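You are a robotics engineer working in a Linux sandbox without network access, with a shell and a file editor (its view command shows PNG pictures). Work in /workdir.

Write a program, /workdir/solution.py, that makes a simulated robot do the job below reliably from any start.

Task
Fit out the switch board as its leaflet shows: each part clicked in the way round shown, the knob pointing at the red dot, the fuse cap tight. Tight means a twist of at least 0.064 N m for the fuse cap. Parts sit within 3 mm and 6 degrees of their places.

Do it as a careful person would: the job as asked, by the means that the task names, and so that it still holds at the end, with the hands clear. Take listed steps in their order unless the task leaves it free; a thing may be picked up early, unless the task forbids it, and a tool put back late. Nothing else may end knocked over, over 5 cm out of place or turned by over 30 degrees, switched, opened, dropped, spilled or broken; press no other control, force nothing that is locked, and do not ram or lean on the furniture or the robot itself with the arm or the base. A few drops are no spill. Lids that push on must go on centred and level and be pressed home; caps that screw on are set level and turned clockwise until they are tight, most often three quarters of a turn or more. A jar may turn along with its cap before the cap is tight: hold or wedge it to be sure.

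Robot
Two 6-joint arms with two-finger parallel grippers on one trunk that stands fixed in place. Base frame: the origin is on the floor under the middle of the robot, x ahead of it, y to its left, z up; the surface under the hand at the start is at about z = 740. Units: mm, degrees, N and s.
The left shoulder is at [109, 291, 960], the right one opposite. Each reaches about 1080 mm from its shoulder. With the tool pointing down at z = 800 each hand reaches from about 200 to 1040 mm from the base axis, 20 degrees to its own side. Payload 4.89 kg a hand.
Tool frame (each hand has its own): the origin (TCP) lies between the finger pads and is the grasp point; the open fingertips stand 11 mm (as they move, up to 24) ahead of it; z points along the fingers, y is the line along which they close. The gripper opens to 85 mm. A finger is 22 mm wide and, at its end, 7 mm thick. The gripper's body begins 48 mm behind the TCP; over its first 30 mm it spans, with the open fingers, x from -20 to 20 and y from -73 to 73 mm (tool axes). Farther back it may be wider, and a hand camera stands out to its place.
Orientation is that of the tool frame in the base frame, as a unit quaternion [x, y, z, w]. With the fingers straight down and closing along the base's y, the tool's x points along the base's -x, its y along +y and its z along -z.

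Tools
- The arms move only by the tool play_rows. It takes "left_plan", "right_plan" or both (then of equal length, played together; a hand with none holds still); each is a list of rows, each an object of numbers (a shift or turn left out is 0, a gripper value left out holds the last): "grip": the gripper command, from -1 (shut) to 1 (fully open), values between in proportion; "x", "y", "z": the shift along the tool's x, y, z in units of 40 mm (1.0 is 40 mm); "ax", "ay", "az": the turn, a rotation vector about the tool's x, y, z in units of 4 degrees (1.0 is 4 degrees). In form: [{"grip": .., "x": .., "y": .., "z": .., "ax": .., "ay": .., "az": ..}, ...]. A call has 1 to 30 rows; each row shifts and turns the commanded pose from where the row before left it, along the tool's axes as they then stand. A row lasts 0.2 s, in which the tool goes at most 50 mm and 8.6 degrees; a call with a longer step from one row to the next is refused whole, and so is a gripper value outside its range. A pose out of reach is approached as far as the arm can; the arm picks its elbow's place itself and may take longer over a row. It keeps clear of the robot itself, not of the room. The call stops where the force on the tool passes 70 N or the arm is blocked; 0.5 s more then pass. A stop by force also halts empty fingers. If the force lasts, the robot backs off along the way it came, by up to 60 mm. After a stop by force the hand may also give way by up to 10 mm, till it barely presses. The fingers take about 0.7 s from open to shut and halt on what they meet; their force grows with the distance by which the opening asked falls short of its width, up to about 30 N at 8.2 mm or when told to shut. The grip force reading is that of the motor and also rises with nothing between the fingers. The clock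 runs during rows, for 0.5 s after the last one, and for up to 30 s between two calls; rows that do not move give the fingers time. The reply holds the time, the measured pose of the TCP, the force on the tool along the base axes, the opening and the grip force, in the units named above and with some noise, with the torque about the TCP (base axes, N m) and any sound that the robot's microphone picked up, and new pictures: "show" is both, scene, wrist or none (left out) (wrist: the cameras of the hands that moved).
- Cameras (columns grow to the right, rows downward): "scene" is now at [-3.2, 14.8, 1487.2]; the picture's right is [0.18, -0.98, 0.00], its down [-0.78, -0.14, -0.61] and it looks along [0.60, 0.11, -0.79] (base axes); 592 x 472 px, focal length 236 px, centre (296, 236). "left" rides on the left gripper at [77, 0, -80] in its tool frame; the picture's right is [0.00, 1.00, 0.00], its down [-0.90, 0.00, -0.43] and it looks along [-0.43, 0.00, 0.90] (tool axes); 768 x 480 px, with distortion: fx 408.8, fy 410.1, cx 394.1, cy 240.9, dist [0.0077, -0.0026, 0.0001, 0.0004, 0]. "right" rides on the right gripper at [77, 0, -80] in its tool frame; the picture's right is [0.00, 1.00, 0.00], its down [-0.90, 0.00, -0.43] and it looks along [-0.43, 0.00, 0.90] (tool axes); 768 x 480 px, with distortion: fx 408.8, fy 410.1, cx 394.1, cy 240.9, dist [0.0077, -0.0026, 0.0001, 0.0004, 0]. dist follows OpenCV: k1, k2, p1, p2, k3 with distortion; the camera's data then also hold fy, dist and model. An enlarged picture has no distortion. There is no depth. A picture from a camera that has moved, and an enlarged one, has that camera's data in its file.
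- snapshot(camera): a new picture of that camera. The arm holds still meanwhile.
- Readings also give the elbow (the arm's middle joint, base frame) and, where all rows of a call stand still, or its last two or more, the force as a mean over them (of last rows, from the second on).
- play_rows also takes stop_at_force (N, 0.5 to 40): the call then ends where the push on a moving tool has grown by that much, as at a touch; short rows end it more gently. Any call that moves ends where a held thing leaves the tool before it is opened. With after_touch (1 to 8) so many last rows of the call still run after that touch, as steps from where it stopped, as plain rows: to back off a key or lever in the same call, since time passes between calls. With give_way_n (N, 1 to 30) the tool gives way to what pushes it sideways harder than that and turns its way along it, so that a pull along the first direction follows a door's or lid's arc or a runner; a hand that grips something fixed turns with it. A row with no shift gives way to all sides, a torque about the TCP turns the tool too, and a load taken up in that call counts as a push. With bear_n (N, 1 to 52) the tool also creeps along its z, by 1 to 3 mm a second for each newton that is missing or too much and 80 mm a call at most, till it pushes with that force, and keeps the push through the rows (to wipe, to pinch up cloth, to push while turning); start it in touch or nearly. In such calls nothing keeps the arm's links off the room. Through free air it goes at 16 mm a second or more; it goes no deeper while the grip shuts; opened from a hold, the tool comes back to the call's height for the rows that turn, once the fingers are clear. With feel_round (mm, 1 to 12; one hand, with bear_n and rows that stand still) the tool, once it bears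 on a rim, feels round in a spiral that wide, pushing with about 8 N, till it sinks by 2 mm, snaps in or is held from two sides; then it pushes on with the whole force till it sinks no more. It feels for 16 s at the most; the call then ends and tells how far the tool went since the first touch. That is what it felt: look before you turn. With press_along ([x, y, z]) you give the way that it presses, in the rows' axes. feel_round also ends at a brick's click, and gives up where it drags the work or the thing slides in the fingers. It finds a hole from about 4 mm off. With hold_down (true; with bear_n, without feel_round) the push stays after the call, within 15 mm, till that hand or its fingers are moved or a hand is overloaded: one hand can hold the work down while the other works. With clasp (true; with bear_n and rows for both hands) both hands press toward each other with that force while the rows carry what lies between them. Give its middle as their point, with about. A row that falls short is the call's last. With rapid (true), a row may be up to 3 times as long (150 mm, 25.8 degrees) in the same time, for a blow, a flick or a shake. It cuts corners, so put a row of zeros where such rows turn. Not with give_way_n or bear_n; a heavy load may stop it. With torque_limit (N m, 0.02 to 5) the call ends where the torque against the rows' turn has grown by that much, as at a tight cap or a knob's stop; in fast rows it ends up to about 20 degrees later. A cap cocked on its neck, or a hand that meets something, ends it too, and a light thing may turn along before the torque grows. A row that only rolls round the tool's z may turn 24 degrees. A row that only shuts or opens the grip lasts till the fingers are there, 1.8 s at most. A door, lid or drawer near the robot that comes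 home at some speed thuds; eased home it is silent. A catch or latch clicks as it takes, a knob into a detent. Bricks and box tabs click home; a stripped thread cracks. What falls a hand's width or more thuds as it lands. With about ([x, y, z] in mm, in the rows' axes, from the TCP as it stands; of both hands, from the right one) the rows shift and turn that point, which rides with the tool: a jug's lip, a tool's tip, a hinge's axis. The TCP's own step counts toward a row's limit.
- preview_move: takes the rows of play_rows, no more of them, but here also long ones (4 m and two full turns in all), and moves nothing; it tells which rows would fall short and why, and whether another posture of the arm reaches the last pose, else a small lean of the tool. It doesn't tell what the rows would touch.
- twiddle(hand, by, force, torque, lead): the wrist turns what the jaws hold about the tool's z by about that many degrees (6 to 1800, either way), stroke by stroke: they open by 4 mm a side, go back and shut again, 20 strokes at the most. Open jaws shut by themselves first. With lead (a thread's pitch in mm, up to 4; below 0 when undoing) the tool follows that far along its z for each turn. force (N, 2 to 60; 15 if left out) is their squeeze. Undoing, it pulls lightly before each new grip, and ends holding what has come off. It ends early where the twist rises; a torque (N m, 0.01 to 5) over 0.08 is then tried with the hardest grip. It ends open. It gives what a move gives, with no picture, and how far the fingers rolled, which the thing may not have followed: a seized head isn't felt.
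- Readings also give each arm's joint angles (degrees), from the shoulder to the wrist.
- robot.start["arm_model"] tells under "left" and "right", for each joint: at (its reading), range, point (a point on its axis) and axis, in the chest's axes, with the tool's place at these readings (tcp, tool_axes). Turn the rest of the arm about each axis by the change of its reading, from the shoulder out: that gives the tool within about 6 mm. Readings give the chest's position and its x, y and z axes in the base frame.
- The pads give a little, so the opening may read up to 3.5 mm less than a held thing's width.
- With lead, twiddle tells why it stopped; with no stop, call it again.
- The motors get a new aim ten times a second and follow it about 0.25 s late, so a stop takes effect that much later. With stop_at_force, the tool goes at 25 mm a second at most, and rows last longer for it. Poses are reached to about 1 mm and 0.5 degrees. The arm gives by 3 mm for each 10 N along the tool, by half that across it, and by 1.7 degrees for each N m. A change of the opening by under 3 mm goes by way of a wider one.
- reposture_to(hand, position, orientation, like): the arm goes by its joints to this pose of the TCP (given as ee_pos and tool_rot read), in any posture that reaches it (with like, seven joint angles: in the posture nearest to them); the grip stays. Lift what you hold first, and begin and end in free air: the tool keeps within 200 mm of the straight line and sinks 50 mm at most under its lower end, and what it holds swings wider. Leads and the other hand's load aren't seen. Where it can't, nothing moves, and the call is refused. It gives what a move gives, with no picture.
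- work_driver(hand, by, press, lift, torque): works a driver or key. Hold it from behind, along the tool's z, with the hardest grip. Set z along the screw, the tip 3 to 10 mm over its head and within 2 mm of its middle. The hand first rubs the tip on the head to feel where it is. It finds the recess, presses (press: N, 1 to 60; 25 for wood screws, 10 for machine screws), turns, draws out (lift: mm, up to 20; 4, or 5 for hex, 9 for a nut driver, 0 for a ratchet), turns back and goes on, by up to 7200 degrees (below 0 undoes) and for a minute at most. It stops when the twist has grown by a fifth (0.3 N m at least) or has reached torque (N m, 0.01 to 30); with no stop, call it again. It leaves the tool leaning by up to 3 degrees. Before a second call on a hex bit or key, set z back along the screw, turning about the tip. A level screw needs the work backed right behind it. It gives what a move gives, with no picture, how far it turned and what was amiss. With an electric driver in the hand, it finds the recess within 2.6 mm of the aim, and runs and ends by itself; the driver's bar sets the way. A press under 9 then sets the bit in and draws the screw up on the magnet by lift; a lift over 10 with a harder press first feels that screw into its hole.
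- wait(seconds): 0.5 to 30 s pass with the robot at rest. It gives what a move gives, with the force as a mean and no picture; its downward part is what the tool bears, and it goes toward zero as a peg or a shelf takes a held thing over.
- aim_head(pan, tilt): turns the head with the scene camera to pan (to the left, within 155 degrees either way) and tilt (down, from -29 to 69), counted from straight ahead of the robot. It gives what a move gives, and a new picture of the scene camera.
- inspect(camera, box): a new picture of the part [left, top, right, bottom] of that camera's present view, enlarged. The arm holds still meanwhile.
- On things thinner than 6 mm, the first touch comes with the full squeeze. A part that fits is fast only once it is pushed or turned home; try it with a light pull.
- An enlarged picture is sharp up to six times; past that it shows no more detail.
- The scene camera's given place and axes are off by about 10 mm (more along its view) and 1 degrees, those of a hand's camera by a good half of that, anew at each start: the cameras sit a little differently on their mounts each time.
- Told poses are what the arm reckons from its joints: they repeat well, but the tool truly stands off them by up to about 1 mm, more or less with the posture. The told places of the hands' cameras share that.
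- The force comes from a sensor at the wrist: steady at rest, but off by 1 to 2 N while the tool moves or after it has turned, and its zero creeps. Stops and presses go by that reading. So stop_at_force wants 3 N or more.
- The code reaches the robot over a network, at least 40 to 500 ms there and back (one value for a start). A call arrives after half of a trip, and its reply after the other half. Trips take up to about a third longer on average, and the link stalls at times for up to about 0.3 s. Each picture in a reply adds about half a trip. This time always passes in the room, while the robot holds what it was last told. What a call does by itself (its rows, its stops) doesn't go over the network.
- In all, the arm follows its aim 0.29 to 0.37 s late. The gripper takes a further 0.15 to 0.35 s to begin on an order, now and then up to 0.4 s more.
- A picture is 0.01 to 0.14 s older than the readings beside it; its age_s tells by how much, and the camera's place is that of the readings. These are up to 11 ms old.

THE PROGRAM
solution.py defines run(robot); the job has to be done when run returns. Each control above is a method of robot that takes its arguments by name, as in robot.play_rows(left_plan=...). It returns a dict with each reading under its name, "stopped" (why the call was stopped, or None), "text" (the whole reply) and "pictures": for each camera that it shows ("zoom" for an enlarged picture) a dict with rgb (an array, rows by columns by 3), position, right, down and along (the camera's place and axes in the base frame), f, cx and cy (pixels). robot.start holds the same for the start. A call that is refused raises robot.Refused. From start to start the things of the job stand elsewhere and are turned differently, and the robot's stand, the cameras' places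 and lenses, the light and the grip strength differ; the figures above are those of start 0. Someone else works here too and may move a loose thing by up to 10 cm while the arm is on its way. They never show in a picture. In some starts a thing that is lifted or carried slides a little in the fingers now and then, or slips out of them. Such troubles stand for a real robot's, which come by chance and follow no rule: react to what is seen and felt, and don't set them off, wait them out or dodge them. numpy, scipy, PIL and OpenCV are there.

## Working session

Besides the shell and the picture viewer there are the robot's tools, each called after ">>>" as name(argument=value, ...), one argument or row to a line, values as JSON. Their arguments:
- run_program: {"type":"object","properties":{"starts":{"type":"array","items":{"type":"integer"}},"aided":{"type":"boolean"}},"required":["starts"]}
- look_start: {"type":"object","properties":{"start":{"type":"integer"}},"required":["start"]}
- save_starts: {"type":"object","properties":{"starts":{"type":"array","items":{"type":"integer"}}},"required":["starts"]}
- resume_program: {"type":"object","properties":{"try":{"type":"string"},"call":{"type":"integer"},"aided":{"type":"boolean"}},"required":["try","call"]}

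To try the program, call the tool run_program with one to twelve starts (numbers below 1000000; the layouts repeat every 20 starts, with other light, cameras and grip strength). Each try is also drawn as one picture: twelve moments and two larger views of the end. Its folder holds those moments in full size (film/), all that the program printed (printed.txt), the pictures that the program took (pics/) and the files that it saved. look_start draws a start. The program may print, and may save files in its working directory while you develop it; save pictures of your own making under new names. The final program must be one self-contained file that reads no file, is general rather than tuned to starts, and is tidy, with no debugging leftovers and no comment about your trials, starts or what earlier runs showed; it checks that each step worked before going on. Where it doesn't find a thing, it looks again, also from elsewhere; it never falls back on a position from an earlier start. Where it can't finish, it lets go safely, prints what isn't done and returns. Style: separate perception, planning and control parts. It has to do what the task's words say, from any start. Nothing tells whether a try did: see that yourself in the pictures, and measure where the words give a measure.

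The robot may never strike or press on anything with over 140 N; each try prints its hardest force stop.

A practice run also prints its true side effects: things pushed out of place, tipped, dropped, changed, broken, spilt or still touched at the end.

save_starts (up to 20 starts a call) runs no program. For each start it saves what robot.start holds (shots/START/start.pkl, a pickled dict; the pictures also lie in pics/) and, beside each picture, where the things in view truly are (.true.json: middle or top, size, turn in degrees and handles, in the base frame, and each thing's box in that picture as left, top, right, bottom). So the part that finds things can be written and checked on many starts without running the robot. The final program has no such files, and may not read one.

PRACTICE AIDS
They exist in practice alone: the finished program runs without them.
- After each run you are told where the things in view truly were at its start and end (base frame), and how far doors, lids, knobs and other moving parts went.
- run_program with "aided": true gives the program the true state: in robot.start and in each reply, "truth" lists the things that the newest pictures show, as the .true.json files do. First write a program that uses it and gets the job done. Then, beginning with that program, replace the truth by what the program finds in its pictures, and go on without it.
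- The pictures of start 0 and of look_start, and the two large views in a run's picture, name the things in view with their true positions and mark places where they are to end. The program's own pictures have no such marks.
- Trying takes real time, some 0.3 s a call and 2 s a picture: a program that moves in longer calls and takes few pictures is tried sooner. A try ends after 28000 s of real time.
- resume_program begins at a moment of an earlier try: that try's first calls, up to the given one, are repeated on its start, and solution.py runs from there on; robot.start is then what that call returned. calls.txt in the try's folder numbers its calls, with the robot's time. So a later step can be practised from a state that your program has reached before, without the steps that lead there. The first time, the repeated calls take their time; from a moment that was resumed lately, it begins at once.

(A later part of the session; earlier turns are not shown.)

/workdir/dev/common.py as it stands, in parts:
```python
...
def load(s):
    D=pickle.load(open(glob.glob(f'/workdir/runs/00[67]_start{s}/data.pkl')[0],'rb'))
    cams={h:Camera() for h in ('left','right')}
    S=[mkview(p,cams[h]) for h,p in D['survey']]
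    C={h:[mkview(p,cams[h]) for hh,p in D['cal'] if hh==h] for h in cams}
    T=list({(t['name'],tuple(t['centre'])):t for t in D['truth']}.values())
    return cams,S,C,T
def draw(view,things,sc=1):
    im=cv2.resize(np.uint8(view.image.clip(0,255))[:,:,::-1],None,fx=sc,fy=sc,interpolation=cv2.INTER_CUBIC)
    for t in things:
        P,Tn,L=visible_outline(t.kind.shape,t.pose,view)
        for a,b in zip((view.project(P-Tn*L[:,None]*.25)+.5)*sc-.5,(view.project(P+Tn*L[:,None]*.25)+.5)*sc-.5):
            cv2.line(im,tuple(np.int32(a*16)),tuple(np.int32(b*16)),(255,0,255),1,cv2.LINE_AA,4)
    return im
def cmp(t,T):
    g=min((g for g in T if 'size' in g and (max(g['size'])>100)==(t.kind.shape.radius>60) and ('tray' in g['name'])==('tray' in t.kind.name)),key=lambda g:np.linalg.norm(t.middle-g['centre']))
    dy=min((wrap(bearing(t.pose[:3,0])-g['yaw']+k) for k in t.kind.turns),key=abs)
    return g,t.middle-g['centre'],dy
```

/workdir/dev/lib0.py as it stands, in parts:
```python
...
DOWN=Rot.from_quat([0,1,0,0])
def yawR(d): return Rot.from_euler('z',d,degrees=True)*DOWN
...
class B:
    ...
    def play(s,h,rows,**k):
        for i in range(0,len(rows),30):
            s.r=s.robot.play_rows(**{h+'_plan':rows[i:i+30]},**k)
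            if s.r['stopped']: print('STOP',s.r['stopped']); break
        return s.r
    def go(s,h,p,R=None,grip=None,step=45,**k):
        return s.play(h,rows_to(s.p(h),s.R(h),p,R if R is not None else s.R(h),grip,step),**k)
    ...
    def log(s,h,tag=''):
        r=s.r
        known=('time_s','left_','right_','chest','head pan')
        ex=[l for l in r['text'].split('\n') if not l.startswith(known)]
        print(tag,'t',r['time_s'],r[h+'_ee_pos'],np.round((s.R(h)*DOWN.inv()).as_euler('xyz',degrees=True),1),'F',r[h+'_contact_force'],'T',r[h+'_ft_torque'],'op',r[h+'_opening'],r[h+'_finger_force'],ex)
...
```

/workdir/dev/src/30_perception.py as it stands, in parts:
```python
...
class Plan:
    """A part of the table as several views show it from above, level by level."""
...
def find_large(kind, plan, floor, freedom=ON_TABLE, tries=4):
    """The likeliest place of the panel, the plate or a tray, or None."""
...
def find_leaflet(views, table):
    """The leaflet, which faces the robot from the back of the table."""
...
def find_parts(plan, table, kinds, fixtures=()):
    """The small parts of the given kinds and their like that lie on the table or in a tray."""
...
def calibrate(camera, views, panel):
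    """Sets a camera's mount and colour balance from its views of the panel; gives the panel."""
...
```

```bash
cd /workdir && cat dev/common.py dev/t4.py dev/lib0.py; cat solution.py | tail -60
```

```text
import os
os.environ['OMP_NUM_THREADS']='1'; os.environ['OPENBLAS_NUM_THREADS']='1'
import glob,pickle,time,sys,json
for _f in sorted(glob.glob('/workdir/dev/src/*.py')): exec(compile(open(_f).read(),_f,'exec'))
cv2.setNumThreads(1)
np.set_printoptions(precision=2,suppress=True,linewidth=170)
NOM=np.eye(4); NOM[:3,:3]=Rotation.from_matrix(np.array([[0,1,0],[-.9027,0,-.4302],[-.4302,0,.9027]]).T).as_matrix(); NOM[:3,3]=[77,0,-80]
def mkview(pic,cam,op=85):
    v=View(pic,cam,np.eye(4),op); v.tool=v.told@inverse(NOM); return v
def load(s):
    D=pickle.load(open(glob.glob(f'/workdir/runs/00[67]_start{s}/data.pkl')[0],'rb'))
    cams={h:Camera() for h in ('left','right')}
    S=[mkview(p,cams[h]) for h,p in D['survey']]
    C={h:[mkview(p,cams[h]) for hh,p in D['cal'] if hh==h] for h in cams}
    T=list({(t['name'],tuple(t['centre'])):t for t in D['truth']}.values())
    return cams,S,C,T
def draw(view,things,sc=1):
    im=cv2.resize(np.uint8(view.image.clip(0,255))[:,:,::-1],None,fx=sc,fy=sc,interpolation=cv2.INTER_CUBIC)
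    for t in things:
        P,Tn,L=visible_outline(t.kind.shape,t.pose,view)
        for a,b in zip((view.project(P-Tn*L[:,None]*.25)+.5)*sc-.5,(view.project(P+Tn*L[:,None]*.25)+.5)*sc-.5):
            cv2.line(im,tuple(np.int32(a*16)),tuple(np.int32(b*16)),(255,0,255),1,cv2.LINE_AA,4)
    return im
def cmp(t,T):
    g=min((g for g in T if 'size' in g and (max(g['size'])>100)==(t.kind.shape.radius>60) and ('tray' in g['name'])==('tray' in t.kind.name)),key=lambda g:np.linalg.norm(t.middle-g['centre']))
    dy=min((wrap(bearing(t.pose[:3,0])-g['yaw']+k) for k in t.kind.turns),key=abs)
    return g,t.middle-g['centre'],dy
exec(open('/workdir/dev/common.py').read())
for s in map(int,sys.argv[1:]):
    cams,S,C,T=load(s); t0=time.time()
    plan=Plan(S,(300,-400),(1000,400),4)
    panel=find_large(PANEL,plan,740); t1=time.time()
    o=f'{s} panel0 {panel.score:.2f} {cmp(panel,T)[2]:.1f}'
    for h in cams:
        p=calibrate(cams[h],C[h],panel); o+=f' {h[0]} {cmp(p,T)[1] if p else None}'
    t2=time.time()
    plan=Plan(S,(300,-650),(1100,650),3)
    L=[p,find_large(PLATE,plan,756,PROPPED),find_large(MODULE_TRAY,plan,740),find_large(PLATE_TRAY,plan,740)]; t3=time.time()
    L+=[find_leaflet(S[:4],740)]
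    for t in L[1:]: g,d,dy=cmp(t,T); o+=f' | {t.kind.name[:6]} {t.score:.2f} {np.round(d).astype(int)} {dy:.0f}'
    print(o,np.diff([t0,t1,t2,t3,time.time()]).round(1),flush=True)
cv2.imwrite('dev/m.png',np.vstack([np.hstack([draw(S[i],L) for i in r]) for r in ((1,0),(5,4))]))
import numpy as np, pickle, cv2
from scipy.spatial.transform import Rotation as Rot
DOWN=Rot.from_quat([0,1,0,0])
def yawR(d): return Rot.from_euler('z',d,degrees=True)*DOWN
def rows_to(p0,R0,p1,R1,grip=None,step=45,rstep=8):
    p0=np.array(p0,float);p1=np.array(p1,float)
    rv=(R0.inv()*R1).as_rotvec()
    n=max(1,int(np.ceil(max(np.linalg.norm(p1-p0)/step,np.degrees(np.linalg.norm(rv))/rstep))))
    rows=[];R=R0
    for i in range(n):
        d=R.inv().apply((p1-p0)/n)/40; a=np.degrees(rv)/n/4
        rows.append(dict(x=d[0],y=d[1],z=d[2],ax=a[0],ay=a[1],az=a[2]))
        if grip is not None: rows[-1]['grip']=grip
        R=R*Rot.from_rotvec(rv/n)
    return [{k:float(v) for k,v in r.items()} for r in rows]
class B:
    def __init__(s,robot): s.robot=robot; s.r=robot.start
    def p(s,h): return np.array(s.r[h+'_ee_pos'])
    def R(s,h): return Rot.from_quat(s.r[h+'_tool_rot'])
    def play(s,h,rows,**k):
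        for i in range(0,len(rows),30):
            s.r=s.robot.play_rows(**{h+'_plan':rows[i:i+30]},**k)
            if s.r['stopped']: print('STOP',s.r['stopped']); break
        return s.r
    def go(s,h,p,R=None,grip=None,step=45,**k):
        return s.play(h,rows_to(s.p(h),s.R(h),p,R if R is not None else s.R(h),grip,step),**k)
    def snap(s,h):
        r=s.robot.snapshot(camera=h); s.truth=r.get('truth'); return r['pictures'][h]
    def zoom(s,h,pic,P,z):
        u,v=proj(pic,P); H,W=pic['rgb'].shape[:2]; w=W/z/2;hh=H/z/2
        u=np.clip(u,w,W-w);v=np.clip(v,hh,H-hh)
        return s.robot.inspect(camera=h,box=[int(u-w),int(v-hh),int(u-w)+int(2*w),int(v-hh)+int(2*hh)])['pictures']['zoom']
    def log(s,h,tag=''):
        r=s.r
        known=('time_s','left_','right_','chest','head pan')
        ex=[l for l in r['text'].split('\n') if not l.startswith(known)]
        print(tag,'t',r['time_s'],r[h+'_ee_pos'],np.round((s.R(h)*DOWN.inv()).as_euler('xyz',degrees=True),1),'F',r[h+'_contact_force'],'T',r[h+'_ft_torque'],'op',r[h+'_opening'],r[h+'_finger_force'],ex)
def proj(pic,P):
    c=np.array(P,float)-pic['position']
    return pic['cx']+pic['f']*c@pic['right']/(c@pic['along']),pic['cy']+pic['f']*c@pic['down']/(c@pic['along'])
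def save(name,pic,flip=False):
    im=pic['rgb'][:,:,::-1]
    cv2.imwrite(name,im[::-1,::-1] if flip else im)
def g(mm): return float(np.clip(mm/85*2-1,-1,1))
    def p(s,h): return np.array(s.r[h+'_ee_pos'])
    def R(s,h): return Rot.from_quat(s.r[h+'_tool_rot'])
    def play(s,h,rows,**k):
        for i in range(0,len(rows),30):
            s.r=s.robot.play_rows(**{h+'_plan':rows[i:i+30]},**k)
            if s.r['stopped']: print('STOP',s.r['stopped']); break
        return s.r
    def go(s,h,p,R=None,grip=None,step=45,**k):
        return s.play(h,rows_to(s.p(h),s.R(h),p,R if R is not None else s.R(h),grip,step),**k)
    def snap(s,h):
        r=s.robot.snapshot(camera=h); s.truth=r.get('truth'); return r['pictures'][h]
    def zoom(s,h,pic,P,z):
        u,v=proj(pic,P); H,W=pic['rgb'].shape[:2]; w=W/z/2;hh=H/z/2
        u=np.clip(u,w,W-w);v=np.clip(v,hh,H-hh)
        return s.robot.inspect(camera=h,box=[int(u-w),int(v-hh),int(u-w)+int(2*w),int(v-hh)+int(2*hh)])['pictures']['zoom']
    def log(s,h,tag=''):
        r=s.r
        known=('time_s','left_','right_','chest','head pan')
        ex=[l for l in r['text'].split('\n') if not l.startswith(known)]
        print(tag,'t',r['time_s'],r[h+'_ee_pos'],np.round((s.R(h)*DOWN.inv()).as_euler('xyz',degrees=True),1),'F',r[h+'_contact_force'],'T',r[h+'_ft_torque'],'op',r[h+'_opening'],r[h+'_finger_force'],ex)
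def proj(pic,P):
    c=np.array(P,float)-pic['position']
    return pic['cx']+pic['f']*c@pic['right']/(c@pic['along']),pic['cy']+pic['f']*c@pic['down']/(c@pic['along'])
def save(name,pic,flip=False):
    im=pic['rgb'][:,:,::-1]
    cv2.imwrite(name,im[::-1,::-1] if flip else im)
def g(mm): return float(np.clip(mm/85*2-1,-1,1))
def RR(yaw,pitch): return Rot.from_euler('z',yaw,degrees=True)*Rot.from_euler('y',pitch,degrees=True)*DOWN
def full(b,h): return b.robot.inspect(camera=h,box=[0,0,768,480])['pictures']['zoom']
def rows_n(p0,R0,p1,R1,n):
    rv=(R0.inv()*R1).as_rotvec(); rows=[];R=R0
    for i in range(n):
        d=R.inv().apply((p1-p0)/n)/40; a=np.degrees(rv)/n/4
        rows.append({k:float(v) for k,v in dict(x=d[0],y=d[1],z=d[2],ax=a[0],ay=a[1],az=a[2]).items()}); R=R*Rot.from_rotvec(rv/n)
    return rows+[{}]
def both(b,T):
    n=max(len(rows_to(b.p(h),b.R(h),*T[h])) for h in T)
    b.r=b.robot.play_rows(**{h+'_plan':rows_n(b.p(h),b.R(h),np.array(T[h][0],float),T[h][1],n) for h in T})
    if 'out of reach' in b.r['text'] or b.r['stopped']: b.log('left')
def at(cam,R): return (np.array(cam)-R.apply([77,0,-80]),R)
def run(robot):
    b=B(robot)
    P=[t for t in robot.start['truth'] if 'panel' in t['name']][0]
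    top=np.array([P['centre'][0],P['centre'][1],797])
    D={'survey':[],'cal':[],'truth':list(robot.start['truth'])}
    for x,y,pitch in ((760,110,0),(720,0,17),(610,160,17),(500,-20,17),(390,90,17)):
        both(b,{'left':at([x,y+280,1150],RR(0,pitch)),'right':at([x,y-280,1150],RR(0,pitch))})
        for h in ('left','right'):
            r=robot.inspect(camera=h,box=[0,0,768,480]); D['survey'].append((h,r['pictures']['zoom'])); D['truth']+=r['truth']
    park={'left':([450,520,1000],DOWN),'right':([450,-480,1000],DOWN)}
    for h,o in (('right','left'),('left','right')):
        for yaw,pitch,dist in ((-70,22,215),(0,-15,230),(70,22,215)):
            R=RR(yaw,pitch); both(b,{h:at(top-R.apply([-.55,0,.835])*dist,R),o:park[o]})
            D['cal'].append((h,full(b,h)))
    both(b,park)
    pic=robot.aim_head(pan=2,tilt=40)['pictures']['scene']; D['scene']=pic
    L=[t for t in D['truth'] if 'leaflet' in t['name']]
    c=L[0]['centre'] if L else [P['centre'][0]+280,P['centre'][1],873]
    D['leaf']=b.zoom('scene',pic,[c[0]-45,c[1],860],6)
    pickle.dump(D,open('data.pkl','wb'))
```

```bash
cd /workdir && cat dev/t5.py; sed -n 1,24p dev/sum.txt; python3 -c "
import json;d=json.load(open('shots/0/pics/000_scene.true.json'));print(json.dumps(d)[:3000])" 2>/dev/null || ls shots/0 shots/0/pics
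```

```text
exec(open('/workdir/dev/common.py').read())
cams,S,C,T=load(20)
panel=find_large(PANEL,Plan(S,(300,-400),(1000,400),4),740)
for h in cams: calibrate(cams[h],C[h],panel)
print('wall',S[1].on_level(np.array([[100,277],[400,277],[421,262]]),740),S[0].on_level(np.array([[1076-768,274]]),740))
D=pickle.load(open('runs/006_start20/data.pkl','rb'))
def rect(v,T,w,h,res):
    x,y=np.meshgrid((np.arange(int(w*res))+.5)/res-w/2,h/2-(np.arange(int(h*res))+.5)/res)
    im=np.uint8(sample(v.image,v.project(x[...,None]*T[:3,0]+y[...,None]*T[:3,1]+T[:3,3])))[:,:,::-1].copy()
    for x in range(-200,201,10):
        cv2.line(im,(int((x+w/2)*res),0),(int((x+w/2)*res),8 if x%50 else 20),(0,0,255)); cv2.line(im,(0,int((x+h/2)*res)),(8 if x%50 else 20,int((x+h/2)*res)),(0,0,255))
    return im
print('rails',S[5].on_level(np.array([[202,651-480],[208,790-480],[362,651-480],[364,788-480]]),756)-[628,-225,0])
print('rails',S[3].on_level(S[3].project(np.array([[700,-145,756.]])),756))
a=rect(S[5],frame((628,-225,754),-90),300,320,2)
b=cv2.resize(cv2.imread('runs/002_start0/pics/002_scene.png'),(803,640))
cv2.imwrite('dev/m.png',np.hstack([a,b]))
print(open('runs/002_start0/pics/002_scene.json').read())
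--- 0 [537.8, 456.9, 1071.0] [557.6, -58.4, 1088.4] [10.1, 52.2] [-0.1, -0.1, 960.1] [(236, (472, 592, 3)), (409, (480, 768, 3)), (409, (480, 768, 3))]
   mounting panel [549, 69, 768] [260, 200, 57] 174.0 0 [740.0, 797.0]
   white fuse [533, -225, 760] [6, 6, 32] -90.0 0 [744.0, 776.0]
   light switch [569, 417, 762] [22, 45, 36] -11.0 0 [744.0, 780.0]
   light switch [540, 313, 762] [22, 45, 36] -90.0 0 [744.0, 780.0]
   light switch [735, 386, 762] [22, 45, 36] 146.0 0 [744.0, 780.0]
   light switch [710, 238, 762] [22, 45, 36] 107.0 0 [744.0, 780.0]
   fan regulator [425, 458, 760] [45, 45, 41] 179.0 0 [740.0, 781.0]
   fuse holder [593, 253, 763] [22, 45, 38] -78.0 0 [744.0, 782.0]
   indicator lamp [402, 224, 757] [22, 45, 34] 73.0 0 [740.0, 774.0]
   power switch [600, 309, 762] [22, 45, 36] -15.0 0 [744.0, 780.0]
   socket module [717, 489, 756] [45, 45, 32] -84.0 0 [740.0, 772.0]
   blank module [383, 313, 756] [22, 45, 32] 165.0 0 [740.0, 772.0]
   fuse cap [530, -336, 753] [19, 19, 18] -171.0 0 [744.0, 762.0]
   face plate [706, -277, 760] [200, 160, 9] -84.0 1 [754.0, 766.0]
   regulator knob [428, -148, 747] [27, 27, 15] -143.0 0 [740.0, 755.0]
   green duster [548, 604, 753] [] None None None
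--- 1 [647.3, 330.7, 1063.4] [573.0, -159.2, 1053.0] [2.8, 51.8] [0.1, -0.0, 960.1] [(276, (472, 592, 3)), (409, (480, 768, 3)), (409, (480, 768, 3))]
   mounting panel [677, 6, 768] [260, 200, 57] -93.0 0 [740.0, 797.0]
   white fuse [583, -275, 760] [6, 6, 32] -90.0 0 [744.0, 776.0]
   light switch [395, 264, 758] [22, 45, 36] -169.0 0 [740.0, 776.0]
   light switch [590, 263, 762] [22, 45, 36] -90.0 0 [744.0, 780.0]
   light switch [674, 317, 762] [22, 45, 36] -90.0 0 [744.0, 780.0]
   light switch [661, 217, 762] [22, 45, 36] -19.0 0 [744.0, 780.0]
{"time_s": 0.0, "things": [{"name": "mounting panel", "centre": [549.0, 69.0, 768.0], "size": [260.0, 200.0, 57.0], "yaw": 174.0, "tilt": 0, "foot_top_z": [740.0, 797.0], "box": [271, 213, 337, 278]}, {"name": "white fuse", "centre": [533.0, -225.0, 760.0], "size": [6.0, 6.0, 32.0], "yaw": -90.0, "tilt": 0, "foot_top_z": [744.0, 776.0]}, {"name": "light switch", "centre": [569.0, 417.0, 762.0], "size": [22.0, 45.0, 36.0], "yaw": -11.0, "tilt": 0, "foot_top_z": [744.0, 780.0], "box": [216, 219, 229, 230]}, {"name": "light switch", "centre": [540.0, 313.0, 762.0], "size": [22.0, 45.0, 36.0], "yaw": -90.0, "tilt": 0, "foot_top_z": [744.0, 780.0], "box": [240, 227, 249, 240]}, {"name": "light switch", "centre": [735.0, 386.0, 762.0], "size": [22.0, 45.0, 36.0], "yaw": 146.0, "tilt": 0, "foot_top_z": [744.0, 780.0], "box": [237, 193, 248, 204]}, {"name": "light switch", "centre": [710.0, 238.0, 762.0], "size": [22.0, 45.0, 36.0], "yaw": 107.0, "tilt": 0, "foot_top_z": [744.0, 780.0], "box": [270, 200, 276, 212]}, {"name": "fan regulator", "centre": [425.0, 458.0, 760.0], "size": [45.0, 45.0, 41.0], "yaw": 179.0, "tilt": 0, "foot_top_z": [740.0, 781.0], "box": [189, 245, 207, 260]}, {"name": "fuse holder", "centre": [593.0, 253.0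, 763.0], "size": [22.0, 45.0, 38.0], "yaw": -78.0, "tilt": 0, "foot_top_z": [744.0, 782.0], "box": [260, 219, 266, 232]}, {"name": "indicator lamp", "centre": [402.0, 224.0, 757.0], "size": [22.0, 45.0, 34.0], "yaw": 73.0, "tilt": 0, "foot_top_z": [740.0, 774.0], "box": [251, 260, 263, 275]}, {"name": "power switch", "centre": [600.0, 309.0, 762.0], "size": [22.0, 45.0, 36.0], "yaw": -15.0, "tilt": 0, "foot_top_z": [744.0, 780.0], "box": [244, 217, 256, 228]}, {"name": "socket module", "centre": [717.0, 489.0, 756.0], "size": [45.0, 45.0, 32.0], "yaw": -84.0, "tilt": 0, "foot_top_z": [740.0, 772.0], "box": [213, 193, 226, 205]}, {"name": "blank module", "centre": [383.0, 313.0, 756.0], "size": [22.0, 45.0, 32.0], "yaw": 165.0, "tilt": 0, "foot_top_z": [740.0, 772.0], "box": [224, 262, 239, 274]}, {"name": "fuse cap", "centre": [530.0, -336.0, 753.0], "size": [19.0, 19.0, 18.0], "yaw": -171.0, "tilt": 0, "foot_top_z": [744.0, 762.0], "box": [410, 258, 417, 265]}, {"name": "face plate", "centre": [706.0, -277.0, 760.0], "size": [200.0, 160.0, 9.0], "yaw": -84.0, "tilt": 1, "foot_top_z": [754.0, 766.0], "box": [368, 208, 424, 240]}, {"name": "regulator knob", "centre": [428.0, -148.0, 747.0], "size": [27.0, 27.0, 15.0], "yaw": -143.0, "tilt": 0, "foot_top_z": [740.0, 755.0], "box": [358, 274, 366, 283]}, {"name": "green duster", "centre": [548.0, 604.0, 753.0], "corners": [[496.0, 651.0, 752.0], [502.0, 544.0, 746.0], [612.0, 556.0, 746.0], [588.0, 658.0, 754.0]], "top_z": 772.0, "own_corners": [[502.0, 544.0, 746.0], [515.0, 552.0, 753.0], [489.0, 569.0, 747.0], [545.0, 537.0, 753.0]], "lies_open": 0.29, "box": [161, 214, 197, 237]}]}
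```

```bash
cd /workdir && cat > dev/t6.py <<'E'
exec(open('/workdir/dev/common.py').read())
for s in map(int,sys.argv[1:]):
    cams,S,C,T=load(s); t0=time.time()
    plan=Plan(S,(300,-400),(1000,400),4)
    panel=find_large(PANEL,plan,740); t1=time.time()
    o=f'{s} panel0 {panel.score:.2f} {cmp(panel,T)[2]:.1f}'
    for h in cams:
        p=calibrate(cams[h],C[h],panel); o+=f' {h[0]} {cmp(p,T)[1].round(1) if p else None}'
    t2=time.time()
    plan=Plan(S,(280,-650),(1100,650),3)
    FL=(20,20,.1,.05,.05,20)
    L=[p,find_large(PLATE,plan,756,PROPPED),find_large(MODULE_TRAY,plan,740,FL),find_large(PLATE_TRAY,plan,740,FL)]; t3=time.time()
    L+=[find_leaflet(S[:4],740)]
    for t in L[1:]: g,d,dy=cmp(t,T); o+=f' | {t.kind.name[:6]} {t.score:.2f} {np.round(d).astype(int)} {dy:.0f}'
    t4=time.time()
    for v in S: v.covers=[L[0],L[1],L[4]]
    plan=Plan(S,(280,-650),(1100,650),1.5)
    P=find_parts(plan,740,MODULES+(CAP,KNOB),[L[0],L[1],L[4]])
    print(o,np.diff([t0,t1,t2,t3,t4,time.time()]).round(1),flush=True)
    o='  '; names=[]
    for t in P:
        g,d,dy=cmp(t,T); ok=np.linalg.norm(d[:2])<5 and t.kind.name in g['name'] and abs(dy)<15
        if ok: names.append(id(g))
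        o+=f' {t.kind.name[:7]} {t.score:.2f}' + ('' if ok else f' BAD({g["name"]} {d.round()} {dy:.0f} t{t.tilt:.0f})')+';'
    print(o,'MISSING',[(g['name'],g['centre']) for g in T if 'size' in g and max(g['size'])<100 and id(g) not in names and g['name']!='fuse'])
cv2.imwrite('dev/m.png',np.vstack([np.hstack([draw(S[i],L+P) for i in r]) for r in ((1,0),(5,4))]))
E
(python3 dev/t6.py 20 21 22 > dev/o1.txt 2>&1 & python3 dev/t6.py 31 34 38 > dev/o2.txt 2>&1; wait); cat dev/o1.txt dev/o2.txt
```

```text
20 panel0 0.33 0.4 l [-0.1 -0.2 -0. ] r [ 0.4 -0.8 -1. ] | face p 0.58 [ 1  0 -2] -0 | module 0.66 [ 0  0 -1] 0 | plate  0.43 [ 0 -1  0] 0 | leafle 0.78 [ 6 -1  0] 0 [ 1.1  0.6  3.8  1.5 32.5]
   blank m 0.68 BAD(light switch [-0. -0. -2.] -0 t0); fan reg 0.61; socket  0.60; indicat 0.59; blank m 0.59; light s 0.59; fuse ca 0.58; regulat 0.56; blank m 0.53 BAD(light switch [ 0.  0. -3.] -0 t0); light s 0.52; blank m 0.49 BAD(fuse holder [ 0. -0. -3.] 0 t0); regulat 0.45 BAD(light switch [  88. -187.   -5.] -25 t89); power s 0.42; regulat 0.39 BAD(light switch [  85. -209.   -7.] 154 t89); regulat 0.36 BAD(white fuse [84. 73. -6.] -90 t90); regulat 0.35 BAD(white fuse [176.  76.  -0.] -92 t93); fuse ca 0.35 BAD(fuse cap [ 116. -168.   -1.] 5 t0); MISSING [('white fuse', [533.0, -225.0, 760.0]), ('light switch', [540.0, 313.0, 762.0]), ('light switch', [710.0, 238.0, 762.0]), ('fuse holder', [593.0, 253.0, 763.0])]
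21 panel0 0.39 -0.9 l [0.  0.1 0.3] r [0.  0.1 0.1] | face p 0.63 [ 1  0 -1] 0 | module 0.69 [  1 565  -2] 0 | plate  0.41 [ -2 559   0] -180 | leafle 0.69 [ 2 -2 -2] -2 [ 1.   0.5  3.8  1.5 32.3]
   blank m 0.68 BAD(light switch [-0. -1. -2.] 0 t0); socket  0.64; blank m 0.63 BAD(light switch [ 1.  0. -2.] 1 t0); blank m 0.62 BAD(light switch [ 1. -0. -2.] 0 t0); blank m 0.62; regulat 0.61; blank m 0.61 BAD(fuse holder [ 1. -0. -3.] -0 t0); fuse ca 0.61; fan reg 0.60; indicat 0.60; light s 0.57; regulat 0.50 BAD(white fuse [224.  79. -11.] -175 t90); regulat 0.48 BAD(white fuse [224.  62. -11.] 178 t90); power s 0.48; light s 0.47 BAD(white fuse [ 192. -102.   -7.] -1 t85); regulat 0.45 BAD(white fuse [ 164. -107.   -5.] 96 t90); regulat 0.45 BAD(white fuse [223. -60.  -7.] -179 t90); regulat 0.44 BAD(fuse cap [ 92. -73.   1.] -4 t90); regulat 0.44 BAD(white fuse [223. -22.  -5.] -0 t90); regulat 0.43 BAD(fuse cap [162. -74.   1.] 166 t90); regulat 0.43 BAD(white fuse [224.  31. -11.] -0 t89); regulat 0.42 BAD(fuse cap [125. -73.   2.] -16 t90); regulat 0.35 BAD(white fuse [397.  47.  -4.] -89 t89); regulat 0.35 BAD(white fuse [223.  10.  -9.] -0 t90); blank m 0.34 BAD(fan regulator [251. -66.  -8.] 8 t0); MISSING [('white fuse', [583.0, -275.0, 760.0]), ('light switch', [395.0, 264.0, 758.0]), ('light switch', [590.0, 263.0, 762.0]), ('light switch', [661.0, 217.0, 762.0]), ('fuse holder', [509.0, 139.0, 759.0])]
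22 panel0 0.52 -0.0 l [-1.2 -1.7  1.1] r [-0.4  0.5 -0.9] | face p 0.58 [ 0  1 -3] -0 | module 0.73 [ 0 -1  0] -0 | plate  0.40 [ 0 -8  2] 0 | leafle 0.74 [ 4 -2  0] 0 [ 1.   0.5  3.9  1.5 33.7]
   light s 0.75; blank m 0.65 BAD(light switch [-2. -1. -3.] -0 t0); blank m 0.63 BAD(light switch [-2. -0. -2.] -1 t0); regulat 0.62; blank m 0.61 BAD(fuse holder [-2.  0. -5.] 0 t0); indicat 0.58; light s 0.56; fan reg 0.55; socket  0.54; fuse ca 0.46; regulat 0.46 BAD(socket module [  93. -161.   -1.] 65 t89); regulat 0.45 BAD(socket module [  95. -141.    1.] 65 t90); power s 0.45; regulat 0.42 BAD(regulator knob [145. -19.   2.] 103 t88); blank m 0.41 BAD(light switch [ -2. -23.  -5.] 2 t0); blank m 0.37; regulat 0.37 BAD(regulator knob [179. -20.   1.] -161 t88); fuse ca 0.35 BAD(fuse cap [ 144. -231.   -2.] -4 t0); MISSING [('white fuse', [520.0, -230.0, 760.0]), ('light switch', [557.0, 311.0, 762.0]), ('light switch', [624.0, 260.0, 762.0]), ('fuse holder', [359.0, 233.0, 759.0])]
31 panel0 0.27 -0.1 l [-0.9  0.5  1.2] r [-0.5  0.9 -1. ] | face p 0.61 [ 0  1 -2] -0 | module 0.70 [ 0 -1  0] 0 | plate  0.40 [-2 -7  2] -180 | leafle 0.74 [ 3  1 -1] 1 [ 1.1  0.6  4.   1.7 28.3]
   socket  0.71; blank m 0.67; light s 0.63; indicat 0.63; light s 0.60; blank m 0.59 BAD(light switch [-0. -0. -1.] 0 t0); light s 0.56; fan reg 0.55; regulat 0.55; power s 0.43; fuse ca 0.43; regulat 0.40 BAD(fuse holder [  50. -207.    2.] 21 t91); fuse ho 0.38; MISSING [('white fuse', [533.0, -275.0, 760.0]), ('light switch', [591.0, 319.0, 762.0])]
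34 panel0 0.73 0.2 l None r [-0.4 -0.8 -1.5] | face p 0.63 [ 0 -2 -3] 0 | module 0.51 [3 2 0] -1 | plate  0.46 [   2 -568    2] -0 | leafle 0.71 [ 4 -1 -1] 1 [ 0.9  0.4  3.7  1.4 35.9]
   fan reg 0.74; blank m 0.67 BAD(fuse holder [ 0. -1. -5.] -1 t0); fuse ca 0.58; regulat 0.54; fan reg 0.52 BAD(white fuse [182.  -5.  -1.] 13 t180); socket  0.42; regulat 0.41 BAD(white fuse [362. 104.  -5.] -87 t89); blank m 0.41 BAD(light switch [ 8.  3. -7.] 1 t0); blank m 0.39 BAD(indicator lamp [ 146. -236.   -5.] 73 t86); fan reg 0.39 BAD(white fuse [120. -23. -16.] -76 t180); regulat 0.39 BAD(white fuse [97. 77. -9.] 89 t90); light s 0.37; blank m 0.35 BAD(fan regulator [-149.  191.   -3.] 63 t0); fuse ca 0.35 BAD(fuse cap [ 153. -137.    1.] -5 t0); blank m 0.34 BAD(light switch [ 3. -2.  1.] 1 t175); blank m 0.34; MISSING [('white fuse', [633.0, -325.0, 760.0]), ('light switch', [537.0, 211.0, 758.0]), ('light switch', [724.0, 267.0, 762.0]), ('light switch', [724.0, 160.0, 762.0]), ('fuse holder', [565.0, -74.0, 759.0]), ('indicator lamp', [724.0, 81.0, 751.0]), ('power switch', [713.0, 211.0, 762.0])]
38 panel0 0.36 -0.2 l [-0.4  0.8  0.5] r [ 0.4 -0.2 -0.3] | face p 0.63 [ 1  0 -1] 0 | module 0.73 [ 0  1 -1] 0 | plate  0.40 [ 0 -7  2] 1 | leafle 0.78 [6 0 0] 0 [ 1.   0.5  3.8  1.4 30.8]
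   blank m 0.72 BAD(light switch [-0.  2. -1.] 0 t0); light s 0.69; fan reg 0.68; socket  0.67; light s 0.65; fuse ca 0.62; regulat 0.61 BAD(fuse holder [  -7. -202.   -6.] -92 t90); indicat 0.61; regulat 0.60 BAD(fuse holder [  -8. -179.   -6.] 87 t90); light s 0.60; blank m 0.59; regulat 0.59 BAD(regulator knob [208. -81.   3.] -29 t89); regulat 0.56 BAD(white fuse [224. -21.  -6.] -178 t90); regulat 0.55; regulat 0.54 BAD(white fuse [223. -83.  -2.] -1 t89); light s 0.54 BAD(white fuse [ 193. -102.   -8.] 179 t86); regulat 0.51 BAD(fuse holder [39. -2. -6.] 81 t88); power s 0.49; light s 0.47 BAD(white fuse [  78. -102.   -8.] -166 t86); blank m 0.34 BAD(regulator knob [125. -54.   0.] 62 t86); MISSING [('white fuse', [533.0, -225.0, 760.0]), ('light switch', [598.0, 250.0, 762.0]), ('fuse holder', [764.0, 28.0, 759.0])]
```

```bash
cd /workdir && cat dev/lib0.py - > solution.py <<'E'
def Rz(d): return Rot.from_euler('z',d,degrees=True)
def wrap(a): return (a+180)%360-180
def full(b,h): return b.robot.inspect(camera=h,box=[0,0,768,480])
PAN=np.array([549,69,797.]); PY=174
def pick(b,h,c,yaw,foot,dx=0):
    y=min((wrap(yaw+k) for k in (0,180)),key=lambda a:abs(a)+abs(wrap(a-yaw+PY)))
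    R=yawR(y); p=np.array([c[0],c[1],foot+24+22.])+R.apply([dx,0,0])
    b.go(h,[p[0],p[1],900],R,grip=g(58)); b.go(h,p+[0,0,25],R); b.go(h,p,R,stop_at_force=6); b.log(h,'at')
    b.play(h,[{'grip':-1}]); b.log(h,'shut')
    b.go(h,[p[0],p[1],900],R); b.log(h,'up')
    return wrap(y-yaw+PY)
def run(robot):
    b=B(robot); h='left'
    b.go('right',[450,-480,1000],DOWN)
    for i,(c,yaw,col,dx) in enumerate((([569,417],-11,-2.5,0),([540,313],-90,-1.5,0),([735,386],146,-.5,3),([710,238],107,.5,-3))):
        y=pick(b,h,c,yaw,744,dx); R=yawR(y)
        s=PAN+Rz(PY).apply([col*22.5,35,0])+R.apply([dx,0,0])
        b.go(h,[s[0],s[1],900],R); b.go(h,s+[0,0,24+22+15],R); b.go(h,s+[0,0,24+22+12],R); b.log(h,'over')
        full(b,h)
        if i==0:
            b.go(h,s+[0,0,24+5],R,stop_at_force=6); b.log(h,'in')
            for k in range(16):
                b.play(h,[{'z':1/40}]); b.log(h,f'step{k}')
        else:
            b.go(h,s+[0,0,24-3],R,stop_at_force=6); b.log(h,'in')
            b.play(h,[{}]*5,bear_n=30); b.log(h,'bear')
        print([t for t in full(b,h)['truth'] if t['centre'][2]>785 or 'panel' in t['name']])
        b.play(h,[{'z':-b.r[h+'_contact_force'][2]/3.1/40}]); b.log(h,'relax')
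        b.play(h,[{'z':-2/40}]); b.log(h,'pull')
        b.play(h,[{'z':2/40},{'grip':g(54)}]); b.log(h,'open')
        b.go(h,[s[0],s[1],900],R)
    full(b,h)
E
```

```text
(no output)
```

>>> run_program(
  starts=[0],
  aided=true,
)

```text
start 0: the program ran to its end; ended at 113 s after 81 calls; force stops 0; side effects: none; picture: runs/008_start0/film.png
truly, at the start (base frame, mm): mounting panel middle [549.0, 69.0, 768.0], turned 174.0 degrees; white fuse middle [533.0, -225.0, 760.0], turned -90.0 degrees; light switch middle [569.0, 417.0, 762.0], turned -11.0 degrees; light switch middle [540.0, 313.0, 762.0], turned -90.0 degrees; light switch middle [735.0, 386.0, 762.0], turned 146.0 degrees; light switch middle [710.0, 238.0, 762.0], turned 107.0 degrees; fan regulator middle [425.0, 458.0, 760.0], turned 179.0 degrees; fuse holder middle [593.0, 253.0, 763.0], turned -78.0 degrees; indicator lamp middle [402.0, 224.0, 757.0], turned 73.0 degrees; power switch middle [600.0, 309.0, 762.0], turned -15.0 degrees; socket module middle [717.0, 489.0, 756.0], turned -84.0 degrees; blank module middle [383.0, 313.0, 756.0], turned 165.0 degrees; fuse cap middle [530.0, -336.0, 753.0], turned -171.0 degrees; face plate middle [706.0, -277.0, 760.0], turned -84.0 degrees; regulator knob middle [428.0, -148.0, 747.0], turned -143.0 degrees; green duster middle [548.0, 604.0, 753.0], its own corners [[502.0, 544.0, 746.0], [515.0, 552.0, 753.0], [489.0, 569.0, 747.0], [545.0, 537.0, 753.0]], 29% lying open
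truly, at the end (base frame, mm): mounting panel middle [549.0, 60.0, 768.0], turned 174.0 degrees; white fuse middle [533.0, -225.0, 760.0], turned -90.0 degrees; light switch middle [601.0, 19.0, 793.0], turned 174.0 degrees; light switch middle [579.0, 21.0, 793.0], turned 174.0 degrees; light switch middle [556.0, 24.0, 793.0], turned 174.0 degrees; light switch middle [534.0, 25.0, 805.0], turned 174.0 degrees; fan regulator middle [425.0, 458.0, 760.0], turned 179.0 degrees; fuse holder middle [593.0, 253.0, 763.0], turned -78.0 degrees; indicator lamp middle [402.0, 224.0, 757.0], turned 73.0 degrees; power switch middle [600.0, 309.0, 762.0], turned -16.0 degrees; socket module middle [717.0, 489.0, 756.0], turned -84.0 degrees; blank module middle [383.0, 313.0, 756.0], turned 165.0 degrees; fuse cap middle [530.0, -336.0, 753.0], turned -171.0 degrees; face plate middle [706.0, -277.0, 760.0], turned -84.0 degrees; regulator knob middle [428.0, -148.0, 747.0], turned -143.0 degrees; yellow cloth middle [568.0, -502.0, 759.0], its own corners [[665.0, -576.0, 741.0], [621.0, -481.0, 741.0], [455.0, -411.0, 741.0], [594.0, -498.0, 787.0]], 27% lying open
"left joints allow a turn about the tool's z of: [100.0, -240.0]"]
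shut t 98.7 [711.7, 235.4, 789.8] [ -0.    0.3 -73. ] F [-0.1, 0.2, -0.1] T [-0.03, -0.03, 0.0] op 44.9 30.3 ["left joints allow a turn about the tool's z of: [100.0, -240.0]"]
up t 100.0 [710.3, 234.7, 899.4] [ -0.    0.3 -72.9] F [0.1, 0.4, -0.8] T [-0.04, 0.01, -0.03] op 44.9 29.4 ["left joints allow a turn about the tool's z of: [100.0, -240.0]"]
over t 104.5 [537.3, 34.8, 854.8] [ 0.   0.  -5.7] F [2.2, 1.1, 1.3] T [-0.14, 0.27, 0.0] op 44.9 29.6 ["left joints allow a turn about the tool's z of: [190.0, -150.0]"]
STOP stopped in row 1 (left hand): the force on the tool changed by as much as was asked; the commanded pose now lies on the row's line, as far along as the tool got
in t 106.3 [536.3, 34.6, 842.8] [ 0.   0.  -5.7] F [-0.1, -0.8, 0.6] T [0.12, -0.04, 0.03] op 44.9 29.4 ["left joints allow a turn about the tool's z of: [190.0, -150.0]", "stopped in row 1 (left hand): the force on the tool changed by as much as was asked; the commanded pose now lies on the row's line, as far along as the tool got"]
bear t 108.0 [538.5, 32.6, 838.6] [ 0.  -0.5 -5.6] F [-1.2, -4.3, 23.0] T [0.12, 0.01, 0.05] op 45.6 29.6 ["left joints allow a turn about the tool's z of: [190.0, -150.0]"]
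[{'name': 'mounting panel', 'centre': [549.0, 60.0, 768.0], 'size': [260.0, 200.0, 57.0], 'yaw': 174.0, 'tilt': 0, 'foot_top_z': [740.0, 797.0]}, {'name': 'light switch', 'centre': [601.0, 19.0, 793.0], 'size': [22.0, 45.0, 36.0], 'yaw': 174.0, 'tilt': 0, 'foot_top_z': [775.0, 811.0]}, {'name': 'light switch', 'centre': [579.0, 21.0, 793.0], 'size': [22.0, 45.0, 36.0], 'yaw': 174.0, 'tilt': 0, 'foot_top_z': [775.0, 811.0]}, {'name': 'light switch', 'centre': [557.0, 24.0, 793.0], 'size': [22.0, 45.0, 36.0], 'yaw': 174.0, 'tilt': 0, 'foot_top_z': [775.0, 811.0]}, {'name': 'light switch', 'centre': [535.0, 33.0, 813.0], 'size': [22.0, 45.0, 36.0], 'yaw': 175.0, 'tilt': 5, 'foot_top_z': [793.0, 834.0]}]
relax t 109.2 [538.6, 33.4, 839.0] [-0.4 -0.6 -5.7] F [1.7, -4.2, 8.1] T [-0.06, -0.13, 0.01] op 45.6 30.3 ["left joints allow a turn about the tool's z of: [190.0, -150.0]"]
pull t 110.1 [538.5, 34.3, 839.2] [-0.3 -0.5 -5.6] F [2.4, -3.1, 3.8] T [-0.02, -0.16, 0.03] op 45.6 29.8 ["left joints allow a turn about the tool's z of: [190.0, -150.0]"]
open t 111.7 [536.5, 34.8, 835.2] [-0.   0.1 -6.1] F [-0.5, -0.7, 0.2] T [0.12, -0.05, -0.01] op 54.2 0.2 ["left joints allow a turn about the tool's z of: [190.0, -150.0]"]
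```

```bash
cd /workdir && sed -i "s/known=('time_s','left_','right_','chest','head pan')/known=('time_s','left_','right_','chest','head pan','left joints','right joints')/" dev/lib0.py && sed -e 's/"left joints allow[^"]*"//; s/the force on the tool changed.*//' runs/008_start0/printed.txt | cut -c1-420 | head -60
```

```text
at t 10.8 [569.5, 416.9, 790.0] [  0.2   0.4 168.9] F [-0.1, 0.0, 0.3] T [0.0, -0.01, -0.02] op 58.5 0.0 []
shut t 13.0 [569.5, 417.0, 790.1] [1.000e-01 4.000e-01 1.689e+02] F [-0.4, -0.2, 0.3] T [0.04, -0.05, -0.02] op 45.2 29.8 []
up t 14.3 [568.6, 417.1, 899.7] [2.000e-01 1.000e-01 1.689e+02] F [-0.5, -0.6, -0.1] T [0.1, -0.05, -0.03] op 45.2 30.1 []
over t 21.4 [601.4, 28.9, 855.1] [-0.1  0.1 -6. ] F [-4.5, -2.2, -2.8] T [0.28, -0.53, 0.02] op 45.2 29.9 []
STOP stopped in row 1 (left hand): 
in t 23.8 [601.0, 28.1, 828.1] [-0.1  0.1 -5.8] F [-0.2, 0.1, 0.7] T [-0.01, 0.04, 0.01] op 45.2 29.4 [, "stopped in row 1 (left hand): 
step0 t 24.8 [601.0, 28.1, 828.1] [-0.1  0.1 -5.8] F [-0.3, -0.5, 3.1] T [0.11, 0.05, 0.0] op 45.2 29.3 []
step1 t 25.7 [601.0, 28.1, 828.1] [-0.1 -0.  -5.8] F [-0.8, -0.2, 5.1] T [0.12, 0.04, 0.01] op 45.2 30.2 []
step2 t 26.7 [601.0, 28.1, 827.8] [-0.1 -0.  -5.8] F [-1.2, 0.5, 6.6] T [0.05, 0.05, 0.02] op 45.2 30.0 []
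step3 t 27.6 [601.0, 28.0, 827.7] [-0.1 -0.  -5.8] F [-1.2, 0.4, 7.0] T [0.08, 0.05, 0.02] op 45.2 29.7 []
step4 t 28.6 [601.1, 28.2, 827.2] [-0.1 -0.  -5.8] F [-1.7, 0.5, 8.2] T [0.08, 0.04, 0.01] op 45.2 29.7 []
step5 t 29.5 [601.0, 28.2, 826.6] [-0.1 -0.  -5.8] F [-1.7, 1.3, 10.2] T [0.02, 0.1, 0.0] op 45.2 30.0 []
step6 t 30.5 [601.0, 28.2, 826.3] [-0.1 -0.  -5.8] F [-2.0, 0.9, 11.3] T [0.09, 0.09, 0.0] op 44.9 30.0 []
step7 t 31.4 [601.2, 27.9, 823.7] [-0.1 -0.  -5.8] F [-1.1, 0.7, 7.7] T [0.01, 0.08, 0.01] op 44.9 29.0 []
step8 t 32.4 [600.9, 28.2, 823.2] [-0.1 -0.  -5.8] F [-1.0, 1.0, 7.5] T [-0.03, 0.09, 0.01] op 44.9 29.9 []
step9 t 33.3 [601.1, 28.1, 822.2] [-0.1 -0.  -5.8] F [-0.6, 1.2, 7.9] T [-0.05, 0.11, 0.01] op 44.9 30.1 [, 'heard: snap']
step10 t 34.3 [601.1, 27.9, 821.1] [ 0.   0.  -5.8] F [-1.1, 0.6, 8.9] T [0.07, 0.12, 0.02] op 44.9 29.9 []
step11 t 35.2 [601.2, 27.9, 821.1] [-0.   0.1 -5.8] F [-1.4, 1.1, 11.4] T [0.08, 0.17, 0.02] op 44.9 30.2 []
step12 t 36.2 [601.2, 27.9, 821.1] [-0.   0.1 -5.8] F [-2.0, 1.6, 13.5] T [0.07, 0.19, 0.01] op 44.9 29.6 []
step13 t 37.1 [601.2, 27.9, 821.0] [-0.   0.1 -5.8] F [-2.2, 1.2, 15.9] T [0.18, 0.27, 0.02] op 44.9 29.5 []
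step14 t 38.1 [601.2, 27.9, 821.0] [-0.   0.1 -5.8] F [-2.6, 2.2, 18.4] T [0.09, 0.31, 0.02] op 44.9 30.0 []
step15 t 39.0 [601.2, 27.9, 821.0] [-0.   0.1 -5.8] F [-3.5, 2.5, 20.5] T [0.1, 0.27, 0.03] op 44.9 29.7 []
[{'name': 'mounting panel', 'centre': [549.0, 69.0, 768.0], 'size': [260.0, 200.0, 57.0], 'yaw': 174.0, 'tilt': 0, 'foot_top_z': [740.0, 797.0]}, {'name': 'light switch', 'centre': [602.0, 28.0, 793.0], 'size': [22.0, 45.0, 36.0], 'yaw': 174.0, 'tilt': 0, 'foot_top_z': [775.0, 811.0]}]
relax t 40.2 [601.2, 27.9, 821.0] [-0.   0.1 -5.8] F [0.2, 0.1, 5.1] T [0.07, 0.16, 0.01] op 44.9 29.9 []
pull t 41.1 [601.2, 27.9, 821.0] [-0.   0.1 -5.8] F [1.2, -0.2, 0.9] T [0.03, 0.12, 0.03] op 44.9 29.6 []
open t 42.7 [601.2, 28.0, 818.9] [-0.   0.1 -6.3] F [0.1, -0.2, 0.2] T [-0.01, 0.0, -0.01] op 53.8 0.0 []
at t 49.9 [539.1, 313.7, 789.5] [-0.1  0.2 90.3] F [0.2, 0.5, 0.0] T [-0.07, 0.03, 0.0] op 58.1 0.0 []
shut t 51.9 [539.2, 313.7, 789.6] [-0.1  0.2 90.3] F [0.0, 0.4, 0.0] T [-0.04, -0.01, -0.01] op 45.2 29.5 []
up t 53.3 [541.2, 312.8, 899.8] [ 0.1 -0.2 89.9] F [-0.2, 0.4, -0.5] T [-0.08, -0.04, -0.02] op 45.2 29.4 []
over t 58.4 [579.1, 30.8, 854.9] [ 0.2 -0.3 -6. ] F [-3.2, -1.5, -1.5] T [0.19, -0.39, 0.0] op 45.2 29.7 []
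STOP stopped in row 1 (left hand): 
in t 60.9 [579.8, 30.8, 825.7] [-0.4 -0.3 -5.7] F [1.4, -1.2, -5.2] T [0.03, -0.06, 0.01] op 45.2 29.6 [, "stopped in row 1 (left hand): 
bear t 62.7 [579.9, 30.1, 820.2] [-0.3 -0.5 -5.8] F [-4.6, 3.3, 28.1] T [-0.1, 0.13, 0.01] op 45.2 29.8 [, 'heard: snap']
[{'name': 'mounting panel', 'centre': [549.0, 69.0, 768.0], 'size': [260.0, 200.0, 57.0], 'yaw': 174.0, 'tilt': 0, 'foot_top_z': [740.0, 797.0]}, {'name': 'light switch', 'centre': [602.0, 28.0, 793.0], 'size': [22.0, 45.0, 36.0], 'yaw': 174.0, 'tilt': 0, 'foot_top_z': [775.0, 811.0]}, {'name': 'light switch', 'centre': [579.0, 30.0, 793.0], 'size': [22.0, 45.0, 36.0], 'yaw': 174.0, 'tilt': 0, 'foot_top_z': [775.0, 8
relax t 63.8 [579.9, 30.1, 820.3] [-0.3 -0.5 -6. ] F [1.6, -0.2, 7.1] T [-0.03, -0.01, 0.0] op 45.2 29.7 []
pull t 64.8 [579.9, 30.1, 820.3] [-0.3 -0.4 -6. ] F [1.5, -0.5, 5.2] T [-0.06, -0.09, 0.0] op 45.2 29.9 []
open t 66.3 [578.9, 30.8, 817.5] [-0.   0.1 -5.7] F [-0.3, 0.0, 3.2] T [0.08, 0.0, 0.0] op 53.8 0.0 []
at t 73.0 [732.3, 387.5, 790.0] [  0.3   0.2 -33.9] F [0.2, -0.2, -0.2] T [0.03, 0.02, 0.02] op 58.1 0.0 []
shut t 75.2 [732.3, 387.3, 790.2] [  0.3   0.2 -33.9] F [0.3, 0.1, -0.2] T [-0.01, 0.03, 0.02] op 44.9 29.3 []
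up t 76.6 [732.5, 388.5, 899.2] [ -0.3   0.2 -33.8] F [-0.1, -0.5, -1.3] T [0.08, -0.01, -0.01] op 44.9 29.3 []
over t 81.4 [553.0, 33.0, 854.6] [-0.2 -0.2 -6. ] F [1.1, 0.6, 0.0] T [-0.08, 0.13, 0.0] op 44.9 29.1 []
STOP stopped in row 1 (left hand): 
in t 82.9 [553.3, 33.1, 847.9] [ 0.1  0.3 -6. ] F [0.4, -0.2, 1.8] T [0.01, -0.02, 0.01] op 44.9 29.0 [, "stopped in row 1 (left hand): 
bear t 85.3 [553.9, 33.9, 830.4] [-0.   0.1 -6. ] F [-1.6, 3.4, 13.1] T [0.0, 0.11, 0.05] op 33.9 29.5 [, 'heard: snap']
[{'name': 'mounting panel', 'centre': [549.0, 69.0, 768.0], 'size': [260.0, 200.0, 57.0], 'yaw': 174.0, 'tilt': 0, 'foot_top_z': [740.0, 797.0]}, {'name': 'light switch', 'centre': [602.0, 28.0, 793.0], 'size': [22.0, 45.0, 36.0], 'yaw': 174.0, 'tilt': 0, 'foot_top_z': [775.0, 811.0]}, {'name': 'light switch', 'centre': [579.0, 30.0, 793.0], 'size': [22.0, 45.0, 36.0], 'yaw': 174.0, 'tilt': 0, 'foot_top_z': [775.0, 8
STOP stopped in row 1 (left hand): the held thing left the tool; the commanded pose is now the measured one
relax t 86.6 [555.1, 35.6, 834.7] [ 0.3  0.1 -5.8] F [-0.6, -0.3, 0.4] T [-0.02, 0.03, -0.02] op 0.0 24.1 [, 'stopped in row 1 (left hand): the held thing left the tool; the commanded pose is now the measured one']
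pull t 87.6 [555.5, 35.9, 836.9] [ 0.2  0.1 -5.8] F [0.8, -0.6, -0.5] T [0.07, 0.11, 0.0] op 0.0 23.6 []
open t 89.5 [555.3, 35.8, 834.8] [ 0.2  0.1 -5.8] F [0.1, -0.8, -0.6] T [0.13, 0.01, 0.0] op 54.2 0.0 []
at t 96.2 [711.7, 235.4, 789.6] [ -0.    0.3 -73. ] F [-0.1, 0.5, -0.5] T [-0.07, -0.03, 0.01] op 58.5 0.0 []
shut t 98.7 [711.7, 235.4, 789.8] [ -0.    0.3 -73. ] F [-0.1, 0.2, -0.1] T [-0.03, -0.03, 0.0] op 44.9 30.3 []
up t 100.0 [710.3, 234.7, 899.4] [ -0.    0.3 -72.9] F [0.1, 0.4, -0.8] T [-0.04, 0.01, -0.03] op 44.9 29.4 []
over t 104.5 [537.3, 34.8, 854.8] [ 0.   0.  -5.7] F [2.2, 1.1, 1.3] T [-0.14, 0.27, 0.0] op 44.9 29.6 []
STOP stopped in row 1 (left hand): 
in t 106.3 [536.3, 34.6, 842.8] [ 0.   0.  -5.7] F [-0.1, -0.8, 0.6] T [0.12, -0.04, 0.03] op 44.9 29.4 [, "stopped in row 1 (left hand): 
bear t 108.0 [538.5, 32.6, 838.6] [ 0.  -0.5 -5.6] F [-1.2, -4.3, 23.0] T [0.12, 0.01, 0.05] op 45.6 29.6 []
[{'name': 'mounting panel', 'centre': [549.0, 60.0, 768.0], 'size': [260.0, 200.0, 57.0], 'yaw': 174.0, 'tilt': 0, 'foot_top_z': [740.0, 797.0]}, {'name': 'light switch', 'centre': [601.0, 19.0, 793.0], 'size': [22.0, 45.0, 36.0], 'yaw': 174.0, 'tilt': 0, 'foot_top_z': [775.0, 811.0]}, {'name': 'light switch', 'centre': [579.0, 21.0, 793.0], 'size': [22.0, 45.0, 36.0], 'yaw': 174.0, 'tilt': 0, 'foot_top_z': [775.0, 8
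relax t 109.2 [538.6, 33.4, 839.0] [-0.4 -0.6 -5.7] F [1.7, -4.2, 8.1] T [-0.06, -0.13, 0.01] op 45.6 30.3 []
pull t 110.1 [538.5, 34.3, 839.2] [-0.3 -0.5 -5.6] F [2.4, -3.1, 3.8] T [-0.02, -0.16, 0.03] op 45.6 29.8 []
open t 111.7 [536.5, 34.8, 835.2] [-0.   0.1 -6.1] F [-0.5, -0.7, 0.2] T [0.12, -0.05, -0.01] op 54.2 0.2 []
```

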